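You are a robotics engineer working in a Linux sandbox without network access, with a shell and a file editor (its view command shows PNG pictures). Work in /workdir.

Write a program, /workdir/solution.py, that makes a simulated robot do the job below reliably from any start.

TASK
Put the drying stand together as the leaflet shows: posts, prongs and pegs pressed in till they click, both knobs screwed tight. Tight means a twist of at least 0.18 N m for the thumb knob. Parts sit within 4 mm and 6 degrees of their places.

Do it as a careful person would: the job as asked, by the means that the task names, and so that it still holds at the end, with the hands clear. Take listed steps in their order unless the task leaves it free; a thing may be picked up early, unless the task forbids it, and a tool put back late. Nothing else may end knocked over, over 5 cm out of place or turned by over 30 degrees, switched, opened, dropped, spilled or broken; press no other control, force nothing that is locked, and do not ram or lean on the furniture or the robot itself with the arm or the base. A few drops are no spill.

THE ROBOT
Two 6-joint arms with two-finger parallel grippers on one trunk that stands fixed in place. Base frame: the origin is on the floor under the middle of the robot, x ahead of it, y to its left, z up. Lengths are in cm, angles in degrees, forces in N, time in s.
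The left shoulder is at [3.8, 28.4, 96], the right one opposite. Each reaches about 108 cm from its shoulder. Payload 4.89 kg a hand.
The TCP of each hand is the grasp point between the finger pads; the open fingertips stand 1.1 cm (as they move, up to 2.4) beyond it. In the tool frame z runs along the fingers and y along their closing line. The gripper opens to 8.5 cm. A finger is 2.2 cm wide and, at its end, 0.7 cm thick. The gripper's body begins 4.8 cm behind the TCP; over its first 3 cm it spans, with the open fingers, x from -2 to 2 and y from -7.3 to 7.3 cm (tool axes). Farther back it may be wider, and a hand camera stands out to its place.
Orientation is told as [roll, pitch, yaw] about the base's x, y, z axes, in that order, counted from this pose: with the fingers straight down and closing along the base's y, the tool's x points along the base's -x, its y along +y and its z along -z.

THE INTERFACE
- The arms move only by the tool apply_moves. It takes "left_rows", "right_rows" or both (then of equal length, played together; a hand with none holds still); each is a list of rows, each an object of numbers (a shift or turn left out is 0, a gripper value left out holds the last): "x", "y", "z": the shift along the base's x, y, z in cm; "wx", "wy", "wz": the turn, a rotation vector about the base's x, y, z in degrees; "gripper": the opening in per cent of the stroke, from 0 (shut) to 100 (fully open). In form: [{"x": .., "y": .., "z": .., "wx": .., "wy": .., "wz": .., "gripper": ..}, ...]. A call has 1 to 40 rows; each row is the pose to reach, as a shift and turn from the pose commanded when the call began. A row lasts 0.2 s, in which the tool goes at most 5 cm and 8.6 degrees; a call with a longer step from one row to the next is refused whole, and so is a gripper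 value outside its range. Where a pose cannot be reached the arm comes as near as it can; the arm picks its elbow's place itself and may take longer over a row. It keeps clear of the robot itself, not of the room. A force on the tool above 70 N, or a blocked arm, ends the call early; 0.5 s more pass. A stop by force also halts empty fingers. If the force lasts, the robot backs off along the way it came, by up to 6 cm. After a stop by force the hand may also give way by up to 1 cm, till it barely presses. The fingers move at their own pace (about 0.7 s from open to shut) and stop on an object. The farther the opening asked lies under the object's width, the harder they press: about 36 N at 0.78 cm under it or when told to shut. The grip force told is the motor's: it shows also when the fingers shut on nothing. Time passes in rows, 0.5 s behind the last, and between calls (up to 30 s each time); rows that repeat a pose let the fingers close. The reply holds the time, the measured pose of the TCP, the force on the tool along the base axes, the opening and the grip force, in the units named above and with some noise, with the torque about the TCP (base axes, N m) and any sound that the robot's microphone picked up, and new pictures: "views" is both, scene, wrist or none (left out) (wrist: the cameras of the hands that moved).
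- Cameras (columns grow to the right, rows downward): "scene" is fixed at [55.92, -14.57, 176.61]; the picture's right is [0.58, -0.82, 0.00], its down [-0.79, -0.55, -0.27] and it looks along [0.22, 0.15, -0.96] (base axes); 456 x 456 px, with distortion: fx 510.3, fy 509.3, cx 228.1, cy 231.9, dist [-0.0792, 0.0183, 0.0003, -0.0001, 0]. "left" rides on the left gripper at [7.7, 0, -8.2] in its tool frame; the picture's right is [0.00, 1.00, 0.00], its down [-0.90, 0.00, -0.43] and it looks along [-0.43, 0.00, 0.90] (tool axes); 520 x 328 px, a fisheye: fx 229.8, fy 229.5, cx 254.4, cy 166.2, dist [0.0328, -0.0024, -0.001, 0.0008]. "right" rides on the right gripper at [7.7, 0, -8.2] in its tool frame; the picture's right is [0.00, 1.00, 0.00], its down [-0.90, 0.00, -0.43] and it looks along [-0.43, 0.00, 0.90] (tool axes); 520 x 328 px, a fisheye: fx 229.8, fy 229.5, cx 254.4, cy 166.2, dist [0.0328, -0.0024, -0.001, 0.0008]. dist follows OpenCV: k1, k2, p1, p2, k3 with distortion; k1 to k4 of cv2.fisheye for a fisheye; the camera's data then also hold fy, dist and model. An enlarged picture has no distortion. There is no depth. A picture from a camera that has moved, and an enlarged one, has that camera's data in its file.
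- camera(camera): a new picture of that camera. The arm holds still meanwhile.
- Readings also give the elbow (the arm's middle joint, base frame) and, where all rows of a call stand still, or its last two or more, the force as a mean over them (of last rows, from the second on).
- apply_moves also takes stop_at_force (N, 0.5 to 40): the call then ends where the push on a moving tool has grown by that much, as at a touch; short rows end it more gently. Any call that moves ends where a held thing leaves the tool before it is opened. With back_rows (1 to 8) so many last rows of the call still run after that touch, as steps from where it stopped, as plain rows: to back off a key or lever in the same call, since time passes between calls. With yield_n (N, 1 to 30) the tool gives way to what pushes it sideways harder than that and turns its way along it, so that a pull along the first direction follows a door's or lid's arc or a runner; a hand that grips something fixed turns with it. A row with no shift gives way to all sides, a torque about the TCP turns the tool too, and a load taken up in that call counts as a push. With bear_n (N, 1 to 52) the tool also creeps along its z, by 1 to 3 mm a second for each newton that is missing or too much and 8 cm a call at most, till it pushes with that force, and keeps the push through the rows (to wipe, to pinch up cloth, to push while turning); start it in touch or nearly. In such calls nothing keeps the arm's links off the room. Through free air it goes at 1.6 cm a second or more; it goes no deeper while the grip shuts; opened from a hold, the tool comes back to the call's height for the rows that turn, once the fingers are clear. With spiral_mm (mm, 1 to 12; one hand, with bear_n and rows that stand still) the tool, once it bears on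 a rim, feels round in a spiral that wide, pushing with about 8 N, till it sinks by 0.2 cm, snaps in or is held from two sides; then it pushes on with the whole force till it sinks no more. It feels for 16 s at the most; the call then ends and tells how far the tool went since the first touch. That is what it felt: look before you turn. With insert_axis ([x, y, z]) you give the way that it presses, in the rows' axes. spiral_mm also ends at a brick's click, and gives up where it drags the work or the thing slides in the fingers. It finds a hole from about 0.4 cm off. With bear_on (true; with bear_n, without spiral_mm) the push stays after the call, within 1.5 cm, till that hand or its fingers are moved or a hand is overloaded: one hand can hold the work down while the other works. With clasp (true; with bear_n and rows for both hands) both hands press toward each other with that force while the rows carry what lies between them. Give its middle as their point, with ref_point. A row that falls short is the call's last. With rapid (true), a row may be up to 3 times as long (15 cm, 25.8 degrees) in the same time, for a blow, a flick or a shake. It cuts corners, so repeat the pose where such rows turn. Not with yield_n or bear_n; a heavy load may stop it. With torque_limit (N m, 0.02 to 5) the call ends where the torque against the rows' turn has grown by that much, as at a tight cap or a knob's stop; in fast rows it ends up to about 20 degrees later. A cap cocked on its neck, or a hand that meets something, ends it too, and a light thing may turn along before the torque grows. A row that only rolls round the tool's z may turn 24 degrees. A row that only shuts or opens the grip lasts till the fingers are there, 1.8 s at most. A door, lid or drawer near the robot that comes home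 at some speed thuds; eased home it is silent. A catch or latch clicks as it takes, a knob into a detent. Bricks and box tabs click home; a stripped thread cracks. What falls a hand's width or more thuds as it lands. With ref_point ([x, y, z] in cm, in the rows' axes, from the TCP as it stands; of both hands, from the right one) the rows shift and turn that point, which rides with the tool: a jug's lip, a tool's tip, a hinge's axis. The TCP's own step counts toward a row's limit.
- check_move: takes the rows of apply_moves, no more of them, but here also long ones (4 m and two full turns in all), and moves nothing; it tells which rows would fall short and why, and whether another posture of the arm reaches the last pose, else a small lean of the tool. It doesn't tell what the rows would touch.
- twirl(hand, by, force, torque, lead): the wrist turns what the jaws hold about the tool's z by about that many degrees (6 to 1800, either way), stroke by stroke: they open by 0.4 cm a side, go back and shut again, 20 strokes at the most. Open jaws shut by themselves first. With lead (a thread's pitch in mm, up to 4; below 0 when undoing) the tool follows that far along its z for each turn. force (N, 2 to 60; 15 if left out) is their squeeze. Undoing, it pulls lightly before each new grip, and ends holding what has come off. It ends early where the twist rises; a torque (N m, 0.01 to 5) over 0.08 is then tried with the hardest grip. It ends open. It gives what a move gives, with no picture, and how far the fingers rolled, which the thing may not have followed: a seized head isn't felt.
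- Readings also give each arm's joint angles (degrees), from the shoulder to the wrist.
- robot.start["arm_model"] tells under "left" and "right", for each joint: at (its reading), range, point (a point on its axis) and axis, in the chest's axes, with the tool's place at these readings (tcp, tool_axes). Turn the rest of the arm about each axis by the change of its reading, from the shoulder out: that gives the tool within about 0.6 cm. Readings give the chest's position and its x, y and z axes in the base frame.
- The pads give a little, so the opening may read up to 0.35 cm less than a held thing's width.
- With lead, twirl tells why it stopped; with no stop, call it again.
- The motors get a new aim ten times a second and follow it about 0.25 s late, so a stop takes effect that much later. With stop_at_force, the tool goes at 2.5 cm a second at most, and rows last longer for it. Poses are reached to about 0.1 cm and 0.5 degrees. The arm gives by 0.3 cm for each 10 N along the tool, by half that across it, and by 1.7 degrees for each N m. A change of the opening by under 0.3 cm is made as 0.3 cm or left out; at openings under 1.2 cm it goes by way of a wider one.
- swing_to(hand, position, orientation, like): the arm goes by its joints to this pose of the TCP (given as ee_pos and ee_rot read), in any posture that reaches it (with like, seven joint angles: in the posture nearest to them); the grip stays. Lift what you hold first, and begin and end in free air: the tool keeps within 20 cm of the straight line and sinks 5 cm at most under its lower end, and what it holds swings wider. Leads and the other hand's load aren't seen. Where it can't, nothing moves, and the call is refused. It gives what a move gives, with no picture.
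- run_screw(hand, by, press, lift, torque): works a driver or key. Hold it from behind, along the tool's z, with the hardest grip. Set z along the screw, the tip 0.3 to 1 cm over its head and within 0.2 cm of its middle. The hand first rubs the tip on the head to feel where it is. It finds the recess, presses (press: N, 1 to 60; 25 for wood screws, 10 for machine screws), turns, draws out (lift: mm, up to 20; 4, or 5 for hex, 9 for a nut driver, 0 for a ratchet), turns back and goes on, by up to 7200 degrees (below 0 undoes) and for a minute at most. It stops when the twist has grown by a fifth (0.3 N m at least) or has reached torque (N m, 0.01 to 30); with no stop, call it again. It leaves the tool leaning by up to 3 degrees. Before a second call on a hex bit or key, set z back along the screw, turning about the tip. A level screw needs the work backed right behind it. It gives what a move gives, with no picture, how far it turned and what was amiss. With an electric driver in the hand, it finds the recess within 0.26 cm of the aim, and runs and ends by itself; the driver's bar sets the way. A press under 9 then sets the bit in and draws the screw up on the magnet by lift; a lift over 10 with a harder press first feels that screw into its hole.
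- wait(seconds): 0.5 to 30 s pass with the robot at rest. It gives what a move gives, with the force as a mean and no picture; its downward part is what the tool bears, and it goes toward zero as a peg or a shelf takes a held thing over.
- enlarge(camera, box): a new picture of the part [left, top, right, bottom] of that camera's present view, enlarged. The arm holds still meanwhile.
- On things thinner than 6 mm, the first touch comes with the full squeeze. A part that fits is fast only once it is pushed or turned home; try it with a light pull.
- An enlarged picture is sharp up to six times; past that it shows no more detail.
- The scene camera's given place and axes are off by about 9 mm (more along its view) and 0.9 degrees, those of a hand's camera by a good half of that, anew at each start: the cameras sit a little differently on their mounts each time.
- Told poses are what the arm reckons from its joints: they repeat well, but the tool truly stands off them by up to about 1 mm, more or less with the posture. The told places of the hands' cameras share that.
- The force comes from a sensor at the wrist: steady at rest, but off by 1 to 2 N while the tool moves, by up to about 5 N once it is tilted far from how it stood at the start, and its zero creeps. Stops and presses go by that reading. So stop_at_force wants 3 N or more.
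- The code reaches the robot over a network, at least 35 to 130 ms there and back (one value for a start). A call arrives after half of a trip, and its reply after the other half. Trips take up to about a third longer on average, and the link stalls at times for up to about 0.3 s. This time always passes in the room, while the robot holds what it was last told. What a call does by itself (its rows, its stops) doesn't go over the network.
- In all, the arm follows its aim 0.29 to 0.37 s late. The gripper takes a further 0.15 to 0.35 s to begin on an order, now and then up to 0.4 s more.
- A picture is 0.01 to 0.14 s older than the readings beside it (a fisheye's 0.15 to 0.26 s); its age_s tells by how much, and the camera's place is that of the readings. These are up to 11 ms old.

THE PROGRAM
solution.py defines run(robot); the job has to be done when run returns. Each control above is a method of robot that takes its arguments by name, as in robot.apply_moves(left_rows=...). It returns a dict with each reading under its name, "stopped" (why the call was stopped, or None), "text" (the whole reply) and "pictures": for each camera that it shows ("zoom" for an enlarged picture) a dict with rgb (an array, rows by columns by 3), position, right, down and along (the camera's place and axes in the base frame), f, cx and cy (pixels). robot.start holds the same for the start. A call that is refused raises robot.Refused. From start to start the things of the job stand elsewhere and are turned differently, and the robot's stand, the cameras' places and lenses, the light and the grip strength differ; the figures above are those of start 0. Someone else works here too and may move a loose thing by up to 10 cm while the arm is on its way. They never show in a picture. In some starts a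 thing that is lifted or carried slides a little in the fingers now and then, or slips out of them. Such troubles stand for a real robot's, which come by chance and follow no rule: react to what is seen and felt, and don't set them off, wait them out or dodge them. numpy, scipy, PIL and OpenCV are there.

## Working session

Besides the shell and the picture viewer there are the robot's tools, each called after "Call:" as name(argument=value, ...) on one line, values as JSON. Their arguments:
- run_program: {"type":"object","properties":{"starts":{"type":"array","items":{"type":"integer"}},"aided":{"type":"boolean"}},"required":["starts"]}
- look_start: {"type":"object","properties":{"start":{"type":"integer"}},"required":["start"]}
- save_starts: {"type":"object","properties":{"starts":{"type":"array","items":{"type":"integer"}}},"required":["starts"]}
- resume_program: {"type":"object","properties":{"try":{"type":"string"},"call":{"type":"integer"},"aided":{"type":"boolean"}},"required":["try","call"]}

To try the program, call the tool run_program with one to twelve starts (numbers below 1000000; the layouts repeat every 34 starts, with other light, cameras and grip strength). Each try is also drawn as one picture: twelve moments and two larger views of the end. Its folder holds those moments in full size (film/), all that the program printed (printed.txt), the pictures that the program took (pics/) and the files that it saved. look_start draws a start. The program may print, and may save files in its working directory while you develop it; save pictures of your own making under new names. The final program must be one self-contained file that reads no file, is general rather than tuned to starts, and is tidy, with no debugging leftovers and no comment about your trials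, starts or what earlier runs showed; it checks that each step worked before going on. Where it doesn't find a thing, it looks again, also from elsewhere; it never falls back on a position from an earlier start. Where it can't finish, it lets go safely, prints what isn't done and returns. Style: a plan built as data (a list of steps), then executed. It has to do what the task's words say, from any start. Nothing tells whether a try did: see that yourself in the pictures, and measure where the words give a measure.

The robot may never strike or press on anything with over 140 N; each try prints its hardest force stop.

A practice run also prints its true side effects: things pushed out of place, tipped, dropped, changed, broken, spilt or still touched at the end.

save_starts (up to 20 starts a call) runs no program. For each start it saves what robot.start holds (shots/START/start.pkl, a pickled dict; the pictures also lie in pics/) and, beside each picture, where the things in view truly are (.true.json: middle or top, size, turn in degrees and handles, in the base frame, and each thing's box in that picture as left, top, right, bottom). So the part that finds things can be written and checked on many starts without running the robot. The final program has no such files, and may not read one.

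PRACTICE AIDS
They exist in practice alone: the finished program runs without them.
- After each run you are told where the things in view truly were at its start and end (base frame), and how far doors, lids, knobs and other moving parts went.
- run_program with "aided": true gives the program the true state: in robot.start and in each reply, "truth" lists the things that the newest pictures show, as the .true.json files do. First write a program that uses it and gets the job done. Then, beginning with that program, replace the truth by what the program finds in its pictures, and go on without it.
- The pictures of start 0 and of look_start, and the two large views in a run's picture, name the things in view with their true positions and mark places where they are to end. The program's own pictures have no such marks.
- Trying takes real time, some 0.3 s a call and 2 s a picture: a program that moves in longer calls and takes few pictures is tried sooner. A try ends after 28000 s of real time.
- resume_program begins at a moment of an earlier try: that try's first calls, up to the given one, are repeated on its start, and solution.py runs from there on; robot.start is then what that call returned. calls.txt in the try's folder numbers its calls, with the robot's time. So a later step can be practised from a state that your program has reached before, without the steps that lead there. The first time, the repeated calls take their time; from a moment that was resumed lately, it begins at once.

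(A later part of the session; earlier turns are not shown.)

```bash
cd /workdir; cat src/60_body.py src/70_cell.py
```

```text
# ---------------------------------------------------------------------------- moving

MOST_ROWS = 40
GIVE_DOWN, GIVE_ALONG = 0.04, 0.015


class Trouble(Exception):
    """A step did not go as planned."""


def eased(efforts):
    """Where the rows of a move lie, as shares of it, given its effort (in rows) so far at each share."""
    total = efforts[-1]
    count = int(np.ceil(total + 1.5))
    speeds = np.minimum(1, 0.35 * np.minimum(np.arange(count) + 1, count - np.arange(count)))
    while speeds.sum() < total:
        speeds = np.insert(speeds, count // 2, 1.0)
    return np.interp(np.cumsum(speeds) / speeds.sum() * total, efforts,
                     np.linspace(0, 1, len(efforts)))


def nearest_on(path, tool):
    """The pose on a path that is nearest to the tool's."""
    fine = np.linspace(path[:-1], path[1:], 20).reshape(-1, 4, 4)
    best = fine[length(((fine - tool) * (15, 15, 15, 1)).reshape(-1, 16)).argmin()]
    return pose(best[:3, 3], Rotation.from_matrix(best[:3, :3]).as_rotvec(degrees=True))


class Body:
    """The robot's controls, in terms of absolute poses."""

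    def __init__(self, robot):
        self.robot = robot
        self.readings = dict(robot.start)
        self.aim = {hand: self.tool(hand) for hand in HANDS}
        self.cameras = {name: Camera() for name in (*HANDS, "scene")}
        self.idle = {hand: np.zeros(3) for hand in HANDS}
        self.heard = ""

    def tool(self, hand):
        turn = Rotation.from_euler("xyz", self.readings[hand + "_ee_rot"], degrees=True)
        return pose(self.readings[hand + "_ee_pos"], turn.as_rotvec(degrees=True)) @ TOOL_DOWN

    def gap(self, hand):
        return self.readings[hand + "_finger_gap"]

    def force(self, hand):
        return np.array(self.readings.get(hand + "_mean force") or self.readings[hand + "_contact_force"])

    def torque(self, hand):
        return np.array(self.readings[hand + "_ft_torque"])

    def send(self, hand, rows, **options):
        """One call of apply_moves; gives why it was stopped, or None."""
        self.readings = self.robot.apply_moves(**{hand + "_rows": rows}, **options)
        self.heard += str(self.readings.get("heard", ""))
        return self.readings["stopped"]

    def play(self, hand, tools, pressing=False, **options):
        """Go through these poses, one a row; gives why the arm was stopped, or None."""
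        for first in range(0, len(tools), MOST_ROWS):
            chunk, aim = np.array(tools[first:first + MOST_ROWS]), self.aim[hand]
            rows, last = [], np.zeros(3)
            for shift, turn in zip(chunk[:, :3, 3] - aim[:3, 3], turn_between(aim, chunk)):
                last = min(turn, turn - 360 * unit(turn), key=lambda way: length(way - last))
                rows.append(dict(zip(("x", "y", "z", "wx", "wy", "wz"), map(float, [*shift, *last]))))
            stopped = self.send(hand, rows, **options)
            tool = self.tool(hand)
            aim = nearest_on([aim, *chunk], tool) if stopped else chunk[-1]
            astray = length(tool[:3, 3] - aim[:3, 3]) > 0.3 or length(turn_between(tool, aim)) > 1.5
            self.aim[hand] = tool if astray and (stopped or not pressing) else aim
            if stopped:
                return stopped
        return None

    def line(self, hand, goal, step=2.5, **options):
        """Go straight to a pose, by at most step a row."""
        start = self.aim[hand]
        shift, turn = goal[:3, 3] - start[:3, 3], turn_between(start, goal)
        shares = eased([0, max(length(shift) / step, length(turn) / 6, 0.01)])
        tools = [shifted(turned(start, share * turn, start[:3, 3]), share * shift) for share in shares]
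        return self.play(hand, tools + tools[-1:], **options)

    def shift(self, hand, shift, step=2.5, **options):
        return self.line(hand, shifted(self.aim[hand], shift), step, **options)

    def nudge(self, hand, turn, about):
        """Make a small turn by way of a larger one, which the arm follows more exactly."""
        goal = turned(self.aim[hand], turn, about)
        self.line(hand, shifted(turned(goal, 1.6 * unit(turn), about), 0.3 * UP))
        return self.play(hand, [goal] * 3)

    def tare(self, hand):
        """Note what the force sensor reads while the tool touches nothing."""
        self.play(hand, [self.aim[hand]] * 3)
        self.idle[hand] = self.force(hand)

    def bearing(self, hand):
        """How hard the tool pushes down."""
        return (self.force(hand) - self.idle[hand])[2]

    def bear_more(self, hand, force):
        """Move the aim so far that a tool that rests on something pushes down this much harder."""
        along = self.tool(hand)[:3, 2]
        goal = shifted(self.aim[hand], -force * (GIVE_DOWN * UP + GIVE_ALONG * along[2] * along))
        return self.play(hand, [goal] * 3, pressing=True)

    def bear(self, hand, force):
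        """Push down with about this force."""
        for _ in range(5):
            missing = force - self.bearing(hand)
            if abs(missing) < 1 + 0.05 * force:
                return
            self.bear_more(hand, np.clip(missing, -20, 8))

    def relax(self, hand):
        """Stop pushing and pulling."""
        goal = self.aim[hand].copy()
        goal[:3, 3] = self.tool(hand)[:3, 3]
        return self.play(hand, [goal] * 3, pressing=True)

    def follow(self, hand, corners):
        """Go along a path in joint space, slowing down at its corners."""
        tools = []
        for start, end in zip(corners, corners[1:]):
            fine = forward(hand, np.linspace(start, end, 60))[0]
            efforts = np.maximum(length(np.diff(fine[:, :3, 3], axis=0)) / 4.2,
                                 length(turn_between(fine[:-1], fine[1:])) / 7.5) + 1e-6
            shares = eased(np.r_[0, np.cumsum(efforts)])
            tools += list(forward(hand, start + shares[:, None] * (end - start))[0])
        return self.play(hand, tools + tools[-1:])

    def grip(self, hand, gap):
        """Set the fingers' opening and wait for them."""
        row = {"gripper": float(np.clip(100 * gap / STROKE, 0, 100))}
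        return self.send(hand, [row, row])

    def screens(self):
        """The spheres of both arms and hands, which hide things from the cameras."""
        spheres = []
        for hand in HANDS:
            tool, on_hand = self.tool(hand), hand_spheres(self.gap(hand))[:-2]
            spheres += [np.c_[place(tool, on_hand[:, :3]), on_hand[:, 3]],
                        np.c_[forward(hand, solve(hand, tool))[1][0], ARM_RADII]]
        return np.vstack(spheres)

    def look(self, camera):
        picture = self.robot.camera(camera=camera)["pictures"][camera]
        return View(picture, self.cameras[camera], self.screens())

    def zoom(self, camera, view, points):
        """An enlarged picture of the part of a fresh view that shows these points."""
        pixels = view.pixels(np.asarray(points))
        half = np.clip(np.ptp(pixels, axis=0).max() / 2, view.size[0] / 11, view.size.min() / 2 - 1)
        middle = np.clip((pixels.min(axis=0) + pixels.max(axis=0)) / 2, half, view.size - half - 1)
        corners = [round(value) for value in (*(middle - half), *(middle + half))]
        picture = self.robot.enlarge(camera=camera, box=corners)["pictures"]["zoom"]
        return View(picture, self.cameras[camera], self.screens())



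# ---------------------------------------------------------------------------- getting about

PARKED = {"left": tool_pose((42, 47, 108), 0, 0), "right": tool_pose((42, -47, 108), 0, 0)}
UNSEEN = {BOARD: box((61, 140), (-110, 110), (0, 95)), LEAFLET: box((100, 140), (-110, 110), (0, 102))}


class Cell:
    """The robot among the things that it knows of."""

    def __init__(self, robot):
        self.body = Body(robot)
        self.things = []
        self.held = {}
        self.scene = None

    def all(self, shape):
        return [thing for thing in self.things if thing.shape.name == shape.name]

    @property
    def base(self):
        return self.all(BASE)[0]

    def follow_base(self):
        """Keep the fitted parts with the base after it has been measured anew."""
        for thing in self.things:
            if thing.seat is not None:
                thing.pose = self.base.pose @ thing.seat

    def solids(self, *without):
        """The obstacles: the room, the known things, and the space where tall ones may yet be."""
        without = [*without, *self.held.values()]
        return (ROOM + [solid for shape, solid in UNSEEN.items() if not self.all(shape)]
                + [solid for thing in self.things if thing not in without for solid in thing.solids])

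    def is_parked(self, hand):
        return length(self.body.tool(hand)[:3, 3] - PARKED[hand][:3, 3]) < 2

    def carried(self, hand):
        """The part in a hand, with its pose brought up to date."""
        part = self.held[hand]
        part.pose = self.body.tool(hand) @ inverse(part.grip)
        return part

    def travel(self, hand, goal):
        """Take a hand, with what it holds, to a pose by a free path, the other arm out of the way."""
        body, other = self.body, HANDS[hand == "left"]
        if goal is not PARKED[hand] and not self.is_parked(other):
            self.travel(other, PARKED[other])
        spheres = hand_spheres(body.gap(hand))
        if hand in self.held:
            spheres = np.vstack([spheres, load_spheres(self.held[hand].shape, self.held[hand].grip)])
        solids = self.solids() + arm_solids(other, body.tool(other))
        corners = Router(hand, spheres, solids, body.aim[hand], goal).path()
        if not corners:
            raise Trouble("no free path")
        stopped = body.follow(hand, corners)
        if hand in self.held:
            self.carried(hand)
        if stopped:
            raise Trouble(stopped)

    def park(self):
        for hand in HANDS:
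            if not self.is_parked(hand):
                self.travel(hand, PARKED[hand])

    def viewpoint(self, hand, point, distance, aside, tilt):
        """A free pose from which the hand's camera sees a point, turned aside from the arm's line."""
        line = outward_to(hand, point)
        tool = tool_pose(point, np.degrees(np.arctan2(line[1], line[0])) + aside, tilt)
        tool = tool @ pose(-CAMERA - distance * unit(np.array([-0.2, 0, 1])))
        shifts = sorted(itertools.product(range(0, 40, 2), range(0, 20, 2)), key=lambda s: np.hypot(*s))
        tools = np.array([shifted(tool, up * UP - back * line) for back, up in shifts])
        joints = solve(hand, tools)
        room = arm_clearance(hand, joints, hand_spheres(self.body.gap(hand)), self.solids())
        free = np.flatnonzero((room > SAFE + 0.2) & (joints[:, 2] > 22))
        return tools[free[0]] if len(free) else None

    def views_of(self, point, distance, angles, hand=None):
        """Pictures of a point from an empty hand's camera, one for each (aside, tilt) in reach."""
        empty = [other for other in HANDS if other not in self.held]
        hand = hand or min(empty, key=lambda other: length(point - PARKED[other][:3, 3])
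                           + 25 * self.is_parked(other))
        views = []
        for aside, tilt in angles:
            tool = self.viewpoint(hand, point, distance, aside, tilt)
            if tool is not None:
                self.travel(hand, tool)
                views.append(self.body.look(hand))
        return views
```

```bash
cd /workdir; cat src/75_finding.py src/80_handling.py
```

```text
# ---------------------------------------------------------------------------- finding

WORK_AREA = ((63, 104), (-48, 56))
LEAFLET_AREA = ((90, 116), (-30, 50))
SEARCH_STEPS = {"base": 0.8, "board": 0.8, "leaflet": 0.8, "rail": 0.6, "post": 0.6,
                "prong": 0.5, "peg": 0.5, "knob": 0.35, "holder": 0.3}
AROUND = [(50, 22), (0, -15), (-50, 22)]
FIXED = (0.005,) * 6
FINE = (0.6, 0.35, 0.2, 0.15)


def sliding(thing, shift, turn):
    """How far a thing that rests on something may be off: along the level, and about the vertical."""
    axes = np.abs(thing.pose[:3, :3].T)
    return (*(axes @ (shift, shift, 0.02)), *(axes @ (0.03, 0.03, turn)))


def lies(shape):
    """The ways in which a thing may lie, as (shape, roll, level), the usual one first."""
    if not shape.width:
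        return [(shape, 0, 0.0)]
    if shape.name == "rail":
        return [(RAIL, 0, 1.1), (RAIL_ON_EDGE, 0, 0.3), (RAIL, 0, BASE_TOP)]
    ways = [(shape, roll, level) for roll in (0, 90) for level in (BOARD_TOP, BASE_TOP)]
    return ways if shape in (KNOB, HOLDER) else ways[2:] + ways[:2]


def hunt(shape, roll, level, view, things):
    """Where in a view, among known things, a thing that lies this way may be; the likeliest first."""
    step, solids = SEARCH_STEPS[shape.name], [solid for thing in things for solid in thing.solids]
    turn = 360 if roll else 360 / shape.symmetry if shape.symmetry else 1
    yaws = np.arange(0, turn, min(30, 500 * step / shape.girth))
    frames = np.array([resting(shape, TABLE + level, yaw, roll) for yaw in yaws])
    shifts = grid(*LEAFLET_AREA if shape is LEAFLET else WORK_AREA, step)
    top = max(solid.at(frames[0]).corners[:, 2].max() for solid in shape.solids)
    shifts = shifts[view.shows(shifts + top * UP, solids)]
    if not len(shifts):
        return []
    centre, spotted = shifts.mean(axis=0), []
    for _, frame in search(shape, shifted(frames, centre), shifts - centre, [view], step)[:600]:
        thing = Thing(shape, frame)
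        if (all(length(thing.middle - other.middle) > 2.5 for other in spotted)
                and (not shape.width or could_lie(thing, things))):
            spotted.append(thing)
        if len(spotted) == 5:
            break
    reaches = np.array([2, 1, 0.5, 0.4]) * step
    shares = {thing: refine({thing: np.maximum(sliding(thing, 1, 3), 0.5)}, [view], things, reaches)[thing]
              for thing in spotted}
    return sorted((thing for thing in spotted if shares[thing] > 0.4), key=lambda thing: -shares[thing])


def levels_under(part, things, margin):
    """The heights of the surfaces under a part, for each of its spheres."""
    points = place(part.pose, part.shape.spheres[:, :3])
    levels = np.full(len(points), TABLE)
    for solid in (solid for thing in things if thing.shape in (BOARD, BASE) for solid in thing.solids):
        points[:, 2] = solid.frame[2, 3]
        over = solid.distance(points) < margin
        if not solid.is_round:
            levels[over] = np.maximum(levels[over], solid.corners[:, 2].max())
    return levels


def could_lie(part, things):
    """Whether a part neither floats nor reaches into one of these things."""
    points = place(part.pose, part.shape.spheres[:, :3])
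    lowest = (points[:, 2] - part.shape.spheres[:, 3]).min()
    return (lowest < levels_under(part, things, 1.0).max() + 1.2
            and clearance(points, 0, [solid for thing in things for solid in thing.solids]) > -0.5)


def measure(part, views, things):
    """The best fit of a loose part near where it was spotted, as (share of its edges that fit, part).

    It is tried lying flat on what is under it and, unless that is even ground, lying askew.
    """
    def fitted(shape, roll, yaw, loose):
        level = levels_under(part, things, 0.1).max()
        way = Thing(shape, shifted(resting(shape, level, yaw, roll), part.middle * (1, 1, 0)))
        frames = [turned(way.pose, turn * UP, way.middle) for turn in (-2, 0, 2)]
        way.pose = search(shape, frames, grid((-2, 2), (-2, 2), 0.4), views, 0.4, things)[0][1]
        loose = loose or np.maximum(sliding(way, 1, 10), (0, 0, 0, 2 * bool(roll), 0, 0))
        return refine({way: loose}, views, things, (1.2, *FINE))[way], way

    yaw, roll = heading(part.pose), 90 * (lean(part.pose) > 45)
    ways = [(RAIL, 0, yaw), (RAIL_ON_EDGE, 0, yaw)] if part.shape.name == "rail" else [(part.shape, 0, yaw)]
    if roll:
        ways = [(part.shape, roll, yaw), (part.shape, roll, yaw + 180)]
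    share, flat = max((fitted(*way, None) for way in ways), key=lambda fit: fit[0])
    near = [solid for thing in things if thing.shape.width for solid in thing.solids]
    if (np.ptp(np.r_[levels_under(flat, things, 1.0), levels_under(flat, things, -1.0)]) < 0.1
            and clearance(place(flat.pose, flat.shape.spheres[:, :3]), flat.shape.spheres[:, 3], near) > 0.3):
        return share, flat
    askew = [fitted(ways[0][0], roll + more, heading(flat.pose), (1, 1, 1, 15, 15, 10))
             for more in (0, 25, -25)]
    better, tilted = max(askew, key=lambda fit: fit[0])
    return (better, tilted) if better > share + 0.07 else (share, flat)


def confirm_part(cell, part):
    """Look at a loose part from three sides; gives it as measured, or None if it is not there."""
    views = cell.views_of(part.middle, 20 + part.shape.girth / 12, AROUND)
    share, part = measure(part, views, cell.things) if len(views) > 1 else (0, None)
    return [part] if share > 0.4 and could_lie(part, cell.things) else None


def confirm_base(cell, base):
    """Measure the base with the hands' cameras, and with it how they sit on their mounts."""
    hands = [hand for hand in HANDS if hand not in cell.held]
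    cameras = [cell.body.cameras[hand] for hand in hands]
    views = [view for hand in hands for view in
             cell.views_of(base.middle, 29, [(-65, 0), (0, 28), (0, -15), (65, 0)], hand)]
    frames = [base.pose @ yawed(turn + flip) for turn in (-2, 0, 2) for flip in (0, 180)]
    frames = [pose((*frame[:2, 3], TABLE), (0, 0, heading(frame))) for frame in frames]
    base.pose = search(BASE, frames, grid((-4, 4), (-4, 4), 0.6), views, 0.8)[0][1]
    mounts = [camera.mount for camera in cameras]
    refine({base: (1, 1, 0.03, 0.05, 0.05, 2)}, views, cell.things, (1.5, 1.0, 0.6, 0.3), cameras)
    if refine({base: (0.2, 0.2, 0.01, 0.01, 0.01, 1)}, views, cell.things, (0.2, 0.12), cameras)[base] > 0.55:
        return [base]
    for camera, mount in zip(cameras, mounts):
        camera.mount = mount
    return None


def confirm_board(cell, board):
    """Measure the board with the rods that stand in it, and how the scene camera sits."""
    views, fits = cell.views_of(board.middle, 32, [(40, 20), (-40, 20)]), []
    for flip in (0, 180):
        stocked = Thing(STOCKED_BOARD, pose((*board.pose[:2, 3], TABLE), (0, 0, heading(board.pose) + flip)))
        frames = [stocked.pose @ yawed(turn) for turn in (-2, 0, 2)]
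        stocked.pose = search(STOCKED_BOARD, frames, grid((-4, 4), (-4, 4), 0.5), views, 0.5)[0][1]
        fits.append((refine({stocked: sliding(stocked, 1, 2)}, views, cell.things, FINE)[stocked], stocked))
    share, stocked = max(fits, key=lambda fit: fit[0])
    if share < 0.45:
        return None
    refine({cell.base: FIXED, stocked: FIXED}, [cell.scene], [*cell.things, stocked],
           (3.0, 2.0, 1.2, 0.7, 0.4, 0.2), [cell.body.cameras["scene"]])
    return [Thing(BOARD, stocked.pose)] + [Thing(shape, stocked.pose @ slot) for shape, slot in BOARD_SLOTS]


CONFIRMERS = {BASE: confirm_base, BOARD: confirm_board, LEAFLET: lambda cell, leaflet: [leaflet]}


def overviews(cell):
    """Pictures that show much of the table: the scene camera's, then a hand's from high up."""
    if cell.scene:
        yield cell.scene
    cell.park()
    cell.scene = cell.body.look("scene")
    yield cell.scene
    for y, aside in ((-28, 0), (-12, 40), (4, -40), (20, 0), (38, 0)):
        yield from cell.views_of(np.array([84, y, TABLE]), 36, [(aside, 0)])


def find(cell, shape):
    """Find one more thing of this shape, and add it to the known ones."""
    confirm, refuted = CONFIRMERS.get(shape, confirm_part), []
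    for view in overviews(cell):
        for kind, roll, level in lies(shape):
            for thing in hunt(kind, roll, level, view, cell.things)[:2]:
                way = np.r_[thing.middle, roll]
                if sum(length(way - other) < 2 for other in refuted) > 1:
                    continue
                found = confirm(cell, thing)
                if found:
                    cell.things += found
                    return found[0]
                refuted.append(way)
    raise Trouble(f"the {shape.name} is nowhere to be seen")


# ---------------------------------------------------------------------------- taking and leaving

TOUCH = 4.0
INVENTORY = [(BASE, 1), (BOARD, 1), (LEAFLET, 1), (RAIL, 1), (HOLDER, 1), (KNOB, 2),
             (POST, 2), (PRONG, 2), (PEG, 2)]


def take_stock(cell):
    """Find every thing whose place is not known."""
    for shape, count in INVENTORY:
        while len(cell.all(shape)) < count:
            find(cell, shape)


def forget(cell, *things):
    """Give up the places of things that are no longer there."""
    cell.things = [thing for thing in cell.things if thing not in things]
    cell.scene = None


def is_loose(thing):
    return thing.shape.width and thing.seat is None and thing.grip is None


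def is_gone(thing, view, things):
    """Whether a view shows the place of a thing well, and the thing is not in it."""
    in_sight = len(visible_outline(thing, view, things, thing.shape.girth / 60))
    return in_sight > 30 and refine({thing: FIXED}, [view], things, (0.5,))[thing] < 0.2


def holds(cell, hand):
    """Whether the fingers are still shut on their part."""
    return abs(cell.body.gap(hand) + 0.1 - cell.held[hand].shape.width) < 0.4


def let_go(cell, hand, away):
    """Open the fingers and draw them off the part."""
    part = cell.carried(hand)
    cell.body.relax(hand)
    cell.body.grip(hand, opening(part.shape))
    cell.held.pop(hand).grip = None
    cell.body.shift(hand, away, step=0.5, stop_at_force=15)
    return part


def take(cell, transfer):
    """Pick a part up, after a last look at it and its neighbours."""
    body, hand, part, visit = cell.body, transfer.hand, transfer.part, transfer.pick
    if body.gap(hand) > opening(part.shape) + 0.2:
        body.grip(hand, opening(part.shape))
    cell.travel(hand, shifted(visit.tool, visit.away))
    body.grip(hand, opening(part.shape))
    view = body.look(hand)
    part.pose = visit.tool @ inverse(transfer.grip)
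    gone = [thing for thing in cell.things if is_loose(thing) and length(thing.middle - part.middle) < 18
            and is_gone(thing, view, cell.things)]
    turn = 1.5 if part.shape.name == "rail" else 0.1
    if refine({part: sliding(part, 0.3, turn)}, [view], cell.things, FINE)[part] < 0.4:
        gone.append(part)
    if gone:
        forget(cell, *gone)
        raise Trouble(f"the {gone[0].shape.name} is not where it was")
    tool = part.pose @ transfer.grip
    body.line(hand, shifted(tool, 0.7 * visit.away))
    if body.line(hand, tool, step=0.45, stop_at_force=7):
        body.line(hand, shifted(tool, visit.away))
        forget(cell, part)
        raise Trouble(f"the hand met something on its way to the {part.shape.name}")
    body.grip(hand, part.shape.width - 0.6 if part.shape is HOLDER else 0)
    part.grip, cell.held[hand] = transfer.grip, part
    if not holds(cell, hand):
        forget(cell, let_go(cell, hand, visit.away))
        raise Trouble(f"the fingers missed the {part.shape.name}")
    stopped = body.shift(hand, LIFT * UP, step=0.4, stop_at_force=15)
    if stopped:
        raise Trouble(stopped)
    refit_load(cell, hand, [body.look(hand)])


def refit_load(cell, hand, views):
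    """Measure how a part lies in the fingers, where it may have slid or swung."""
    if not holds(cell, hand):
        raise Trouble("the part has slipped out of the fingers")
    part, tool = cell.carried(hand), cell.body.tool(hand)
    expected, hinge = part.pose, place(part.pose, part.hinge)
    reaches = (0.3, 0.15, 0.1) if len(views) == 1 else (0.3, 0.15, 0.08, 0.05)
    share = refine({part: (0.08, 0.08, 0.04, 0.2, 0.6, 0.3)}, views, cell.things, reaches)[part]
    slid = Thing(part.shape, expected, part.grip)
    frames = [turned(expected, turn * tool[:3, 1], hinge) for turn in np.arange(-30, 31, 2.5)]
    shifts = grid((-2, 2), (-2, 2), 0.25)[:, :2] @ expected[:3, [0, 2]].T
    slid.pose = search(part.shape, frames, shifts, views, 0.2, cell.things[:0])[0][1]
    others = [thing for thing in cell.things if thing is not part]
    if refine({slid: (0.5, 0.08, 0.5, 0.2, 6, 0.3)}, views, others, reaches)[slid] > share + 0.12:
        part.pose = slid.pose
    part.grip = inverse(part.pose) @ tool


def hover(cell, hand, goal):
    """Bring the held part over its goal and measure it there; gives the visit, and its views."""
    body, part = cell.body, cell.held[hand]
    for _ in range(3):
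        planned = part.grip
        visit = goal.visit(hand, part.shape, planned, cell.solids())
        if not visit:
            raise Trouble(f"the {part.shape.name} cannot be brought to its place with this grip")
        cell.travel(hand, shifted(visit.tool, goal.rise * UP))
        wide, frame = body.look(hand), visit.tool @ inverse(planned)
        focus = place(cell.carried(hand).pose, (-12 * (part.shape.name == "rail"), 0, 0))
        corners = np.array(list(itertools.product((-1, 1), (-1, 1), (-1.4, 0.8))))
        views = [wide, body.zoom(hand, wide, focus + corners * (*[0.7 + part.shape.width / 2] * 2, 2))]
        refit_load(cell, hand, views)
        if length(turn_between(planned, part.grip)) < 3 and length((planned - part.grip)[:3, 3]) < 0.6:
            return visit, frame, views
    raise Trouble(f"the {part.shape.name} keeps sliding in the fingers")


def square_up(cell, hand, frame):
    """Turn the held part about its foot till it stands as the frame does."""
    for _ in range(3):
        part = cell.carried(hand)
        turn = turn_between(part.pose, frame)
        if not part.shape.symmetry:
            turn -= (turn @ frame[:3, 2]) * frame[:3, 2]
        if length(turn) < (0.15 if part.shape is RAIL else 0.5):
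            return
        cell.body.nudge(hand, turn, part.pose[:3, 3])


def come_down(cell, hand, point, height, depth):
    """Bring the held part's foot to a height over a point, then lower it till it touches.

    Gives how high over the point the foot has ended.
    """
    for more in (0.9, 0.4):
        cell.body.shift(hand, point + (height + more) * UP - cell.carried(hand).pose[:3, 3],
                        step=0.5, stop_at_force=2 * TOUCH)
    above = cell.carried(hand).pose[2, 3] - point[2]
    cell.body.shift(hand, -(above + depth) * UP, step=0.13, stop_at_force=TOUCH)
    if not holds(cell, hand):
        raise Trouble("the part has slipped out of the fingers")
    return cell.carried(hand).pose[2, 3] - point[2]


def set_down(cell, hand, goal):
    """Lay the held part on the table, and measure it there."""
    visit, frame, _ = hover(cell, hand, goal)
    square_up(cell, hand, frame)
    come_down(cell, hand, frame[:3, 3], 0.2, 0.8)
    part = let_go(cell, hand, visit.away)
    forget(cell, part)
    shape = RAIL if part.shape is RAIL_ON_EDGE else part.shape
    flat = shifted(resting(shape, TABLE, heading(part.pose)), part.middle * (1, 1, 0))
    cell.things += confirm_part(cell, Thing(shape, flat)) or []


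def fetch(cell, shape, goal):
    """Get a part into a hand that can take it to the goal, if need be by way of the table."""
    for _ in range(4):
        take_stock(cell)
        parts = [part for part in cell.all(shape) if is_loose(part)]
        ready = [part for part in parts
                 if part.shape is shape and not (shape is KNOB and lean(part.pose) > 6)]
        direct = [plan_transfer(part, goal, cell.solids(part)) for part in ready]
        if any(direct):
            transfer = min(filter(None, direct), key=lambda way: way.cost)
            take(cell, transfer)
            return transfer.hand
        relay = next(filter(None, (plan_relay(part, goal, cell.solids(part)) for part in parts)), None)
        if not relay:
            forget(cell, *parts)
            break
        take(cell, relay)
        set_down(cell, relay.hand, relay.goal)
    raise Trouble(f"no way to take the {shape.name} to its place")
```

```bash
cd /workdir; cat src/85_fitting.py src/90_plan.py src/dev_rec.py; cat tools/build.sh tools/lg.sh tools/ed.py tools/st.py
```

```text
# ---------------------------------------------------------------------------- fitting the parts

TRIAL_OFFSETS = [(0, 0), (0, 0), (1, 0), (-1, 0), (0, 1), (0, -1), (2, 0), (-2, 0)]
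PRESS = 30
PITCH, LANDING, FREE_TURNS, MOST_TURNS = 0.125, 0.8, 4.8, 9
TIGHT, HOLD_DOWN = 0.24, 14


def line_up(cell, hand, step):
    """Hover over a step's seat and measure the base from there; gives the visit and the part's goal."""
    base = cell.base
    visit, frame, (wide, close) = hover(cell, hand, step.goal(base))
    seat = inverse(base.pose) @ frame
    if refine({base: sliding(base, 0.2, 0.3)}, [wide], cell.things, FINE)[base] < 0.3:
        forget(cell, base)
        raise Trouble("the base is not where it was")
    if step.shape in (POST, PRONG, PEG):
        refine({base: sliding(base, 0.1, 0.005)}, [close], cell.things, (0.15, 0.08, 0.05))
    cell.follow_base()
    square_up(cell, hand, base.pose @ seat)
    cell.body.tare(hand)
    return visit, base.pose @ seat


def correct_by_touch(cell, hand, excess):
    """Move the held part's model along the camera's line of sight, down by what a touch has shown."""
    part, tool = cell.carried(hand), cell.body.tool(hand)
    sight = part.pose[:3, 3] - place(tool, CAMERA)
    part.grip = inverse(shifted(part.pose, -excess * sight / sight[2])) @ tool


def enter(cell, hand, step, play):
    """Lower the held part past the rim of its seat, trying round about by steps of play."""
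    visit, frame = line_up(cell, hand, step)
    for trial, offset in enumerate(TRIAL_OFFSETS):
        height = come_down(cell, hand, place(frame, (*(play * np.array(offset)), 0)), step.rim, 0.3)
        if height < step.rim - 0.5:
            return visit, frame
        if trial == 0 and step.shape in (POST, PRONG, PEG):
            correct_by_touch(cell, hand, height - step.rim)
    cell.body.shift(hand, 2 * UP)
    raise Trouble(f"the {step.shape.name} does not go in")


def is_fast(cell, hand):
    """Whether the held part resists a light pull."""
    body = cell.body
    body.relax(hand)
    start = body.tool(hand)[2, 3]
    body.bear_more(hand, -9)
    pull, rise = -body.bearing(hand), body.tool(hand)[2, 3] - start
    body.bear_more(hand, 9)
    return pull > 4 and rise < 0.2


def press(cell, hand):
    """Press ever harder on the held part; tells whether it has clicked."""
    body = cell.body
    body.heard, start = "", body.tool(hand)[2, 3]
    for _ in range(14):
        body.bear_more(hand, 7 if body.bearing(hand) < 6 else 3.5)
        if "snap" in body.heard or body.bearing(hand) > PRESS or body.tool(hand)[2, 3] < start - 1.2:
            break
    return "snap" in body.heard


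def press_in(cell, hand, step):
    """Put a post, prong or peg into its hole and press it till it clicks."""
    cell.body.heard = ""
    visit, _ = enter(cell, hand, step, 0.045)
    if not ("snap" in cell.body.heard or press(cell, hand) or is_fast(cell, hand)):
        cell.body.shift(hand, (step.rim + 2) * UP, step=0.4, stop_at_force=12)
        raise Trouble(f"the {step.shape.name} does not click")
    return let_go(cell, hand, visit.away)


def put_on(cell, hand, step):
    """Lay the rail over the studs, or stand the holder in its ring."""
    visit, frame = enter(cell, hand, step, 0.1)
    refit_load(cell, hand, [cell.body.look(hand)])
    part = cell.carried(hand)
    if lean(part.pose) > 2.5 or abs(part.pose[2, 3] - frame[2, 3]) > 0.45:
        cell.body.shift(hand, (step.rim + 1.5) * UP, step=0.4, stop_at_force=12)
        raise Trouble(f"the {step.shape.name} has caught on one side")
    return let_go(cell, hand, visit.away)


def stroke(body, hand, axis, angle, rate, **options):
    """Turn a hand about a knob's axis: clockwise down the thread, or back; gives how far it got."""
    start = body.aim[hand]
    tools = [shifted(turned(start, -turn * UP, axis), -max(turn, 0) * PITCH / 360 * UP)
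             for turn in angle * eased([0, abs(angle) / rate])]
    if body.play(hand, tools + tools[-1:], pressing=True, **options):
        return (180 - turn_between(start, body.aim[hand])[2] - angle / 2) % 360 - 180 + angle / 2
    return angle


def twist(body, hand, axis):
    """The torque on a hand about an upright axis."""
    return (body.torque(hand) + np.cross(body.tool(hand)[:3, 3] - axis, body.force(hand)) / 100)[2]


def tighten(body, hand, axis, sweep, idle):
    """Turn a knob slowly, holding its post down; gives how far it went and whether it is tight."""
    body.bear(hand, HOLD_DOWN)
    gone = 0.0
    for _ in range(12):
        missing = TIGHT - (twist(body, hand, axis) - idle)
        if missing <= 0 or sweep - gone < 2:
            break
        gone += stroke(body, hand, axis, min(sweep - gone, 70), 2.2, torque_limit=max(missing, 0.03))
    is_tight = twist(body, hand, axis) - idle >= TIGHT
    if is_tight:
        gone += stroke(body, hand, axis, -1.0, 1)
    body.relax(hand)
    return gone, is_tight


def screw_on(cell, hand, step):
    """Set a knob on its stud and turn it, stroke by stroke, till it is tight."""
    body = cell.body
    visit, frame = line_up(cell, hand, step)
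    axis, idle = frame[:3, 3], twist(body, hand, frame[:3, 3])
    if abs(come_down(cell, hand, axis, LANDING, -0.2) - LANDING) > 0.4:
        body.shift(hand, 2 * UP)
        raise Trouble("the knob has not landed on its stud")
    body.heard, total, is_tight, is_free = "", 0.0, False, True
    while not is_tight and total < 360 * MOST_TURNS:
        if total:
            body.grip(hand, 0)
        if is_free and total + visit.sweep < 360 * FREE_TURNS:
            if not total:
                body.bear(hand, 5)
            gone = stroke(body, hand, axis, visit.sweep, 8, torque_limit=0.2)
            is_free = gone == visit.sweep
        else:
            gone, is_tight = tighten(body, hand, axis, visit.sweep, idle)
        if not total and not is_fast(cell, hand):
            body.shift(hand, 2 * UP, step=0.2, stop_at_force=5)
            raise Trouble("the knob has not caught its thread")
        if is_tight and "pop" in body.heard:
            press(cell, hand)
            body.relax(hand)
        total += max(gone, 20)
        body.grip(hand, opening(KNOB))
        stroke(body, hand, axis, -gone, 8)
    knob = let_go(cell, hand, visit.away)
    if not is_tight:
        forget(cell, knob)
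        raise Trouble("the knob does not get tight")
    return knob


def sits(cell, part, views):
    """Whether these views show a part in its seat."""
    seen = Thing(part.shape, cell.base.pose @ part.seat)
    others = [thing for thing in cell.things if thing is not part]
    share = refine({seen: (0.2, 0.2, 0.2, 2, 2, 2)}, views, others, FINE)[seen]
    return share > 0.35 and length(seen.middle - part.middle) < 0.4 and lean(seen.pose) < 6


# ---------------------------------------------------------------------------- the job

TRIES = 6


@dataclass
class Step:
    """One part to fit: its place and its foot's height on the base, and how high it meets a rim."""
    name: str
    shape: Shape
    spot: tuple
    height: float
    rim: float
    fit: object

    @property
    def seat(self):
        return pose((*self.spot, self.height))

    def goal(self, base):
        above = 1.6 if self.shape in (RAIL, HOLDER) else 2.3
        return Goal(base.pose @ self.seat, self.rim + above, is_screwed=self.shape is KNOB)


def make_plan():
    """The leaflet's steps, in its order."""
    post_foot, pin_foot = BASE_TOP - SOCKET_DEPTH, BASE_TOP - PIN_LENGTH
    rail_foot = post_foot + POST_HEIGHT
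    stages = [(POST, SOCKETS, post_foot, SOCKET_DEPTH, press_in),
              (RAIL, [np.mean(SOCKETS, axis=0)], rail_foot, RAIL_HEIGHT + LANDING, put_on),
              (KNOB, SOCKETS, rail_foot + RAIL_HEIGHT, LANDING, screw_on),
              (PRONG, PRONG_HOLES, pin_foot, PIN_LENGTH, press_in),
              (PEG, PEG_HOLES, pin_foot, PIN_LENGTH, press_in),
              (HOLDER, [RING], BASE_TOP, RING_HEIGHT, put_on)]
    return [Step(f"{shape.name} {number}" if len(spots) > 1 else shape.name, shape, spot, *rest)
            for shape, spots, *rest in stages for number, spot in enumerate(spots, 1)]


def attempt(cell, step):
    """Fit one part, and see that it sits."""
    take_stock(cell)
    cell.follow_base()
    hand = next(iter(cell.held), None) or fetch(cell, step.shape, step.goal(cell.base))
    part = step.fit(cell, hand, step)
    part.seat = step.seat
    cell.follow_base()
    if not (sits(cell, part, [cell.body.look(hand)])
            or sits(cell, part, cell.views_of(part.middle, 22, AROUND))):
        forget(cell, part)
        raise Trouble(f"the {part.shape.name} does not sit in its place")


def recover(cell):
    """After a trouble, write off a part that has left the fingers."""
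    for hand in list(cell.held):
        cell.body.relax(hand)
        if not holds(cell, hand):
            forget(cell, cell.held.pop(hand))


def carry_out(cell, step):
    """Attempt a step till it works; gives the last trouble if it never does."""
    for _ in range(TRIES):
        try:
            return attempt(cell, step)
        except Trouble as trouble:
            last = trouble
            recover(cell)
    return last


def clear_away(cell):
    """Put down what a hand still holds, and take both hands out of the way."""
    for hand, part in list(cell.held.items()):
        roll = 90 * (part.shape in (POST, PRONG, PEG))
        for spot in itertools.islice(free_spots(RAIL, 90, cell.solids()[len(ROOM):]), 8):
            goal = Goal(shifted(resting(part.shape, TABLE + roll / 70, 0, roll), spot[:3, 3] * (1, 1, 0)), LIFT)
            visit = goal.visit(hand, part.shape, part.grip, cell.solids())
            if visit:
                cell.travel(hand, shifted(visit.tool, LIFT * UP))
                cell.body.line(hand, visit.tool, step=0.2, stop_at_force=TOUCH)
                let_go(cell, hand, visit.away)
                break
    cell.park()


def run(robot):
    cell, plan = Cell(robot), make_plan()
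    for hand in HANDS:
        cell.body.grip(hand, opening(POST))
    for index, step in enumerate(plan):
        trouble = carry_out(cell, step)
        if trouble:
            print(f"Not done: {', '.join(left.name for left in plan[index:])} ({trouble}).")
            break
    else:
        print("The drying stand is put together.")
    try:
        clear_away(cell)
    except Trouble as trouble:
        print(f"The hands could not be cleared away: {trouble}.")


# ---- development recorder
import pickle as _pk, time as _tm, traceback as _tb, sys as _sys
class _Rec:
    def __init__(s, robot):
        s._r = robot; s.start = robot.start; s.Refused = robot.Refused; s.n = -1; s.t = 0; s.truth = []
        s._put('start', {}, robot.start)
    def _put(s, name, k, r):
        r = dict(r); r['pictures'] = {c: {**p, 'rgb': cv2.imencode('.jpg', p['rgb'], [1, 98, cv2.IMWRITE_JPEG_SAMPLING_FACTOR, cv2.IMWRITE_JPEG_SAMPLING_FACTOR_444])[1]} for c, p in (r.get('pictures') or {}).items()}
        with open('rec.pkl', 'wb' if name == 'start' else 'ab') as f: _pk.dump((name, k, r), f)
        s.n += 1; s.t = r.get('time', s.t); s.truth = r.get('truth') if r['pictures'] else s.truth
        if r.get('heard') or (r.get('stopped') and 'as was asked' not in r['stopped']): L('!!', r.get('heard'), r.get('stopped'))
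    def __getattr__(s, name):
        def call(**k):
            r = getattr(s._r, name)(**k); s._put(name, k, r); return r
        return call
def _f(x):
    if isinstance(x, Thing): return '%s(%.2f,%.2f,%.2f y%.1f t%.1f)' % (x.shape.name, *x.pose[:3, 3], heading(x.pose), lean(x.pose))
    if isinstance(x, (np.ndarray, list, tuple)): return '[' + ' '.join(map(_f, x)) + ']'
    if isinstance(x, (float, np.floating)): return '%.2f' % x
    return str(x)
def L(*a):
    with open('log.txt', 'a') as f: f.write('%d t%.0f ' % (REC.n, REC.t) + ' '.join(map(_f, a)) + '\n')
def _true(t):
    c = [o for o in REC.truth or [] if o['name'].endswith(t.shape.name)]
    if not c: return ''
    o = min(c, key=lambda o: length(t.middle[:2] - o['centre'][:2])); return 'T%s z%.1f y%d t%d' % (o['centre'], o['foot_top_z'][0], o['yaw'], o['tilt'])
def _wrap(name, after=None, before=None):
    f = globals()[name]
    def g(*a, **k):
        x = before and before(*a, **k); r = f(*a, **k)
        if after: after(r, x, *a, **k)
        return r
    globals()[name] = g
def _snap(cell, tag):
    st = dict(things=[(next(k for k, v in globals().items() if v is t.shape), t.pose, t.grip, t.seat) for t in cell.things], held={h: cell.things.index(p) for h, p in cell.held.items() if p in cell.things},
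              cams={k: (c.mount, c.grey) for k, c in cell.body.cameras.items()}, aim=dict(cell.body.aim), n=REC.n, tag=tag, t=REC.t, tools={h: cell.body.tool(h) for h in HANDS})
    with open('state.pkl', 'ab') as f: _pk.dump(st, f)
_SH = []
_wrap('refine', lambda r, x, *a, **k: _SH.extend(r.values()))
_wrap('attempt', None, lambda cell, step: (L('==', step.name), _snap(cell, step.name)))
_wrap('find', lambda r, x, cell, shape: L('found', r, _true(r), 'q', _SH[-5:]))
_wrap('measure', lambda r, x, part, *a: L(' measure', part, '->', r))
_wrap('plan_transfer', lambda r, t, part, *a: L(' plan', part.shape.name, r and (r.hand, r.cost, 'tilt', lean(r.grip @ TOOL_DOWN), r.grip[:3, 3]), '%.1fs' % (_tm.process_time() - t)), lambda *a: _tm.process_time())
_wrap('is_gone', lambda r, n, t, *a: len(_SH) > n and _SH[-1] < .4 and L('  gone?', t.shape.name, _SH[-1]), lambda *a: len(_SH))
_wrap('refit_load', lambda r, g, cell, h, v: L('  load', 'hoverq', g[1], 'q', _SH[-2:], 'dfoot', (inverse(g[0] @ inverse(cell.held[h].grip)) )[:3, 3], 'rot', turn_between(np.eye(4), inverse(g[0] @ inverse(cell.held[h].grip))) , cell.held[h], _true(cell.held[h]), 'gap', cell.body.gap(h)), lambda cell, h, v: (_snap(cell, 'load'), (cell.held[h].grip, _SH[-1]))[1])
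_wrap('line_up', lambda r, x, cell, h, step: L('  lined', 'q', _SH[-2:], cell.base, 'sweep', r[0].sweep, 'turn', turn_between(cell.carried(h).pose, r[1])))
_wrap('come_down', lambda r, x, cell, h, p, height, d: L('  down', 'rim', height, '->', r, 'lat', (cell.carried(h).pose[:3, 3] - p)[:2], 'F', cell.body.force(h), 'T', cell.body.torque(h)))
_wrap('stroke', lambda r, x, b, h, axis, angle, *a, **k: angle > 0 and L('   stroke', angle, r, 'z', b.tool(h)[2, 3], 'F', b.force(h), 'tw', twist(b, h, axis), 'gap', b.gap(h)))
_wrap('is_fast', lambda r, x, *a: L('  fast', r))
_wrap('sits', lambda r, x, cell, part, v: L('  sits', r, _SH[-1], _true(part)))
_push = Body.bear_more
def _p(s, h, force):
    r = _push(s, h, force)
    L('   more', force, 'z', s.tool(h)[2, 3], 'F', s.force(h) - s.idle[h])
    return r
Body.bear_more = _p
_ti = Trouble.__init__
def _t(s, *a): _ti(s, *a); L('TROUBLE', *a); _TR.append('%d:%s' % (REC.t, a[0][:50]))
Trouble.__init__ = _t; _TR = []
_run = run; TRIES = 3
def _restore(robot):
    import glob
    for p in sorted(glob.glob('/workdir/runs/*/state.pkl'))[::-1]:
        with open(p, 'rb') as f:
            while True:
                try: st = _pk.load(f)
                except Exception: break
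                if abs(st.get('t', -9) - robot.start['time']) < 3 and st['tag'] != 'load' and all(length(np.array(robot.start[h + '_ee_pos']) - st['tools'][h][:3, 3]) < .3 for h in HANDS):
                    cell = Cell(robot); cell.things = [Thing(globals()[n], *r) for n, *r in st['things']]
                    cell.held = {h: cell.things[i] for h, i in st['held'].items()}; cell.body.aim = st['aim']
                    for k, (m, g) in st['cams'].items(): cell.body.cameras[k].mount, cell.body.cameras[k].grey = m, g
                    L('resumed', p, st['n'], st['tag']); return cell, st['tag']
def _resume(robot):
    cell, tag = _restore(robot); plan = make_plan()
    plan = plan[[s.name for s in plan].index(tag):]
    if 'experiment' in globals(): return experiment(cell, plan)
    globals()['Cell'] = lambda r: cell; globals()['make_plan'] = lambda: plan
    _run(robot)
def run(robot):
    global REC
    REC = _Rec(robot); t = _tm.time(), _tm.process_time()
    try: _resume(REC) if robot.start.get('time', 0) > 1 else _run(REC)
    except Exception: L(_tb.format_exc()); print(_tb.format_exc()[-400:])
    print(_TR[:8], 'wall %.0f cpu %.0f' % (_tm.time() - t[0], _tm.process_time() - t[1]))
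#!/bin/bash
# build.sh [dev]
cd /workdir; cat src/[0-9]*.py > solution.py; [ "$1" = dev ] && cat src/dev_rec.py >> solution.py; python -c "import ast;ast.parse(open('/workdir/solution.py').read())"; python -m pyflakes solution.py 2>/dev/null | head; wc -l solution.py
#!/bin/bash
# lg.sh RUN from to : log lines between two calls
awk -v a=$2 -v b=$3 '$1>=a && $1<=b' /workdir/runs/$1/log.txt | grep -v "plan .* None" | cut -c1-${4:-190}
def sub(path, old, new):
    path='/workdir/src/'+path; s=open(path).read(); assert s.count(old)==1,(path,s.count(old),old); open(path,'w').write(s.replace(old,new))
def between(path,a,b,new):
    path='/workdir/src/'+path; s=open(path).read(); i=s.index(a); j=s.index(b,i) if b else len(s); open(path,'w').write(s[:i]+new+s[j:])
from rec import *
import pickle
def states(d):
    out=[]
    with open(d+'/state.pkl','rb') as f:
        while True:
            try: out.append(pickle.load(f))
            except EOFError: return out
def things_of(S,st): return [S.Thing(getattr(S,n),p,g,s) for n,p,g,s in st['things']]
def setup(S,d,n):
    """body, views and things as at the last snapshot up to call n"""
    d='/workdir/runs/'+d
    st=[s for s in states(d) if s['n']<=n][-1]
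    b,V=views(S,d)
    for k,(m,g) in st['cams'].items(): b.cameras[k].mount=m.copy()
    return b,V,things_of(S,st),st
def F(S,x): return '%s(%.2f,%.2f,%.2f y%.1f t%.1f)' % (x.shape.name, *x.pose[:3, 3], S.heading(x.pose), S.lean(x.pose))
```

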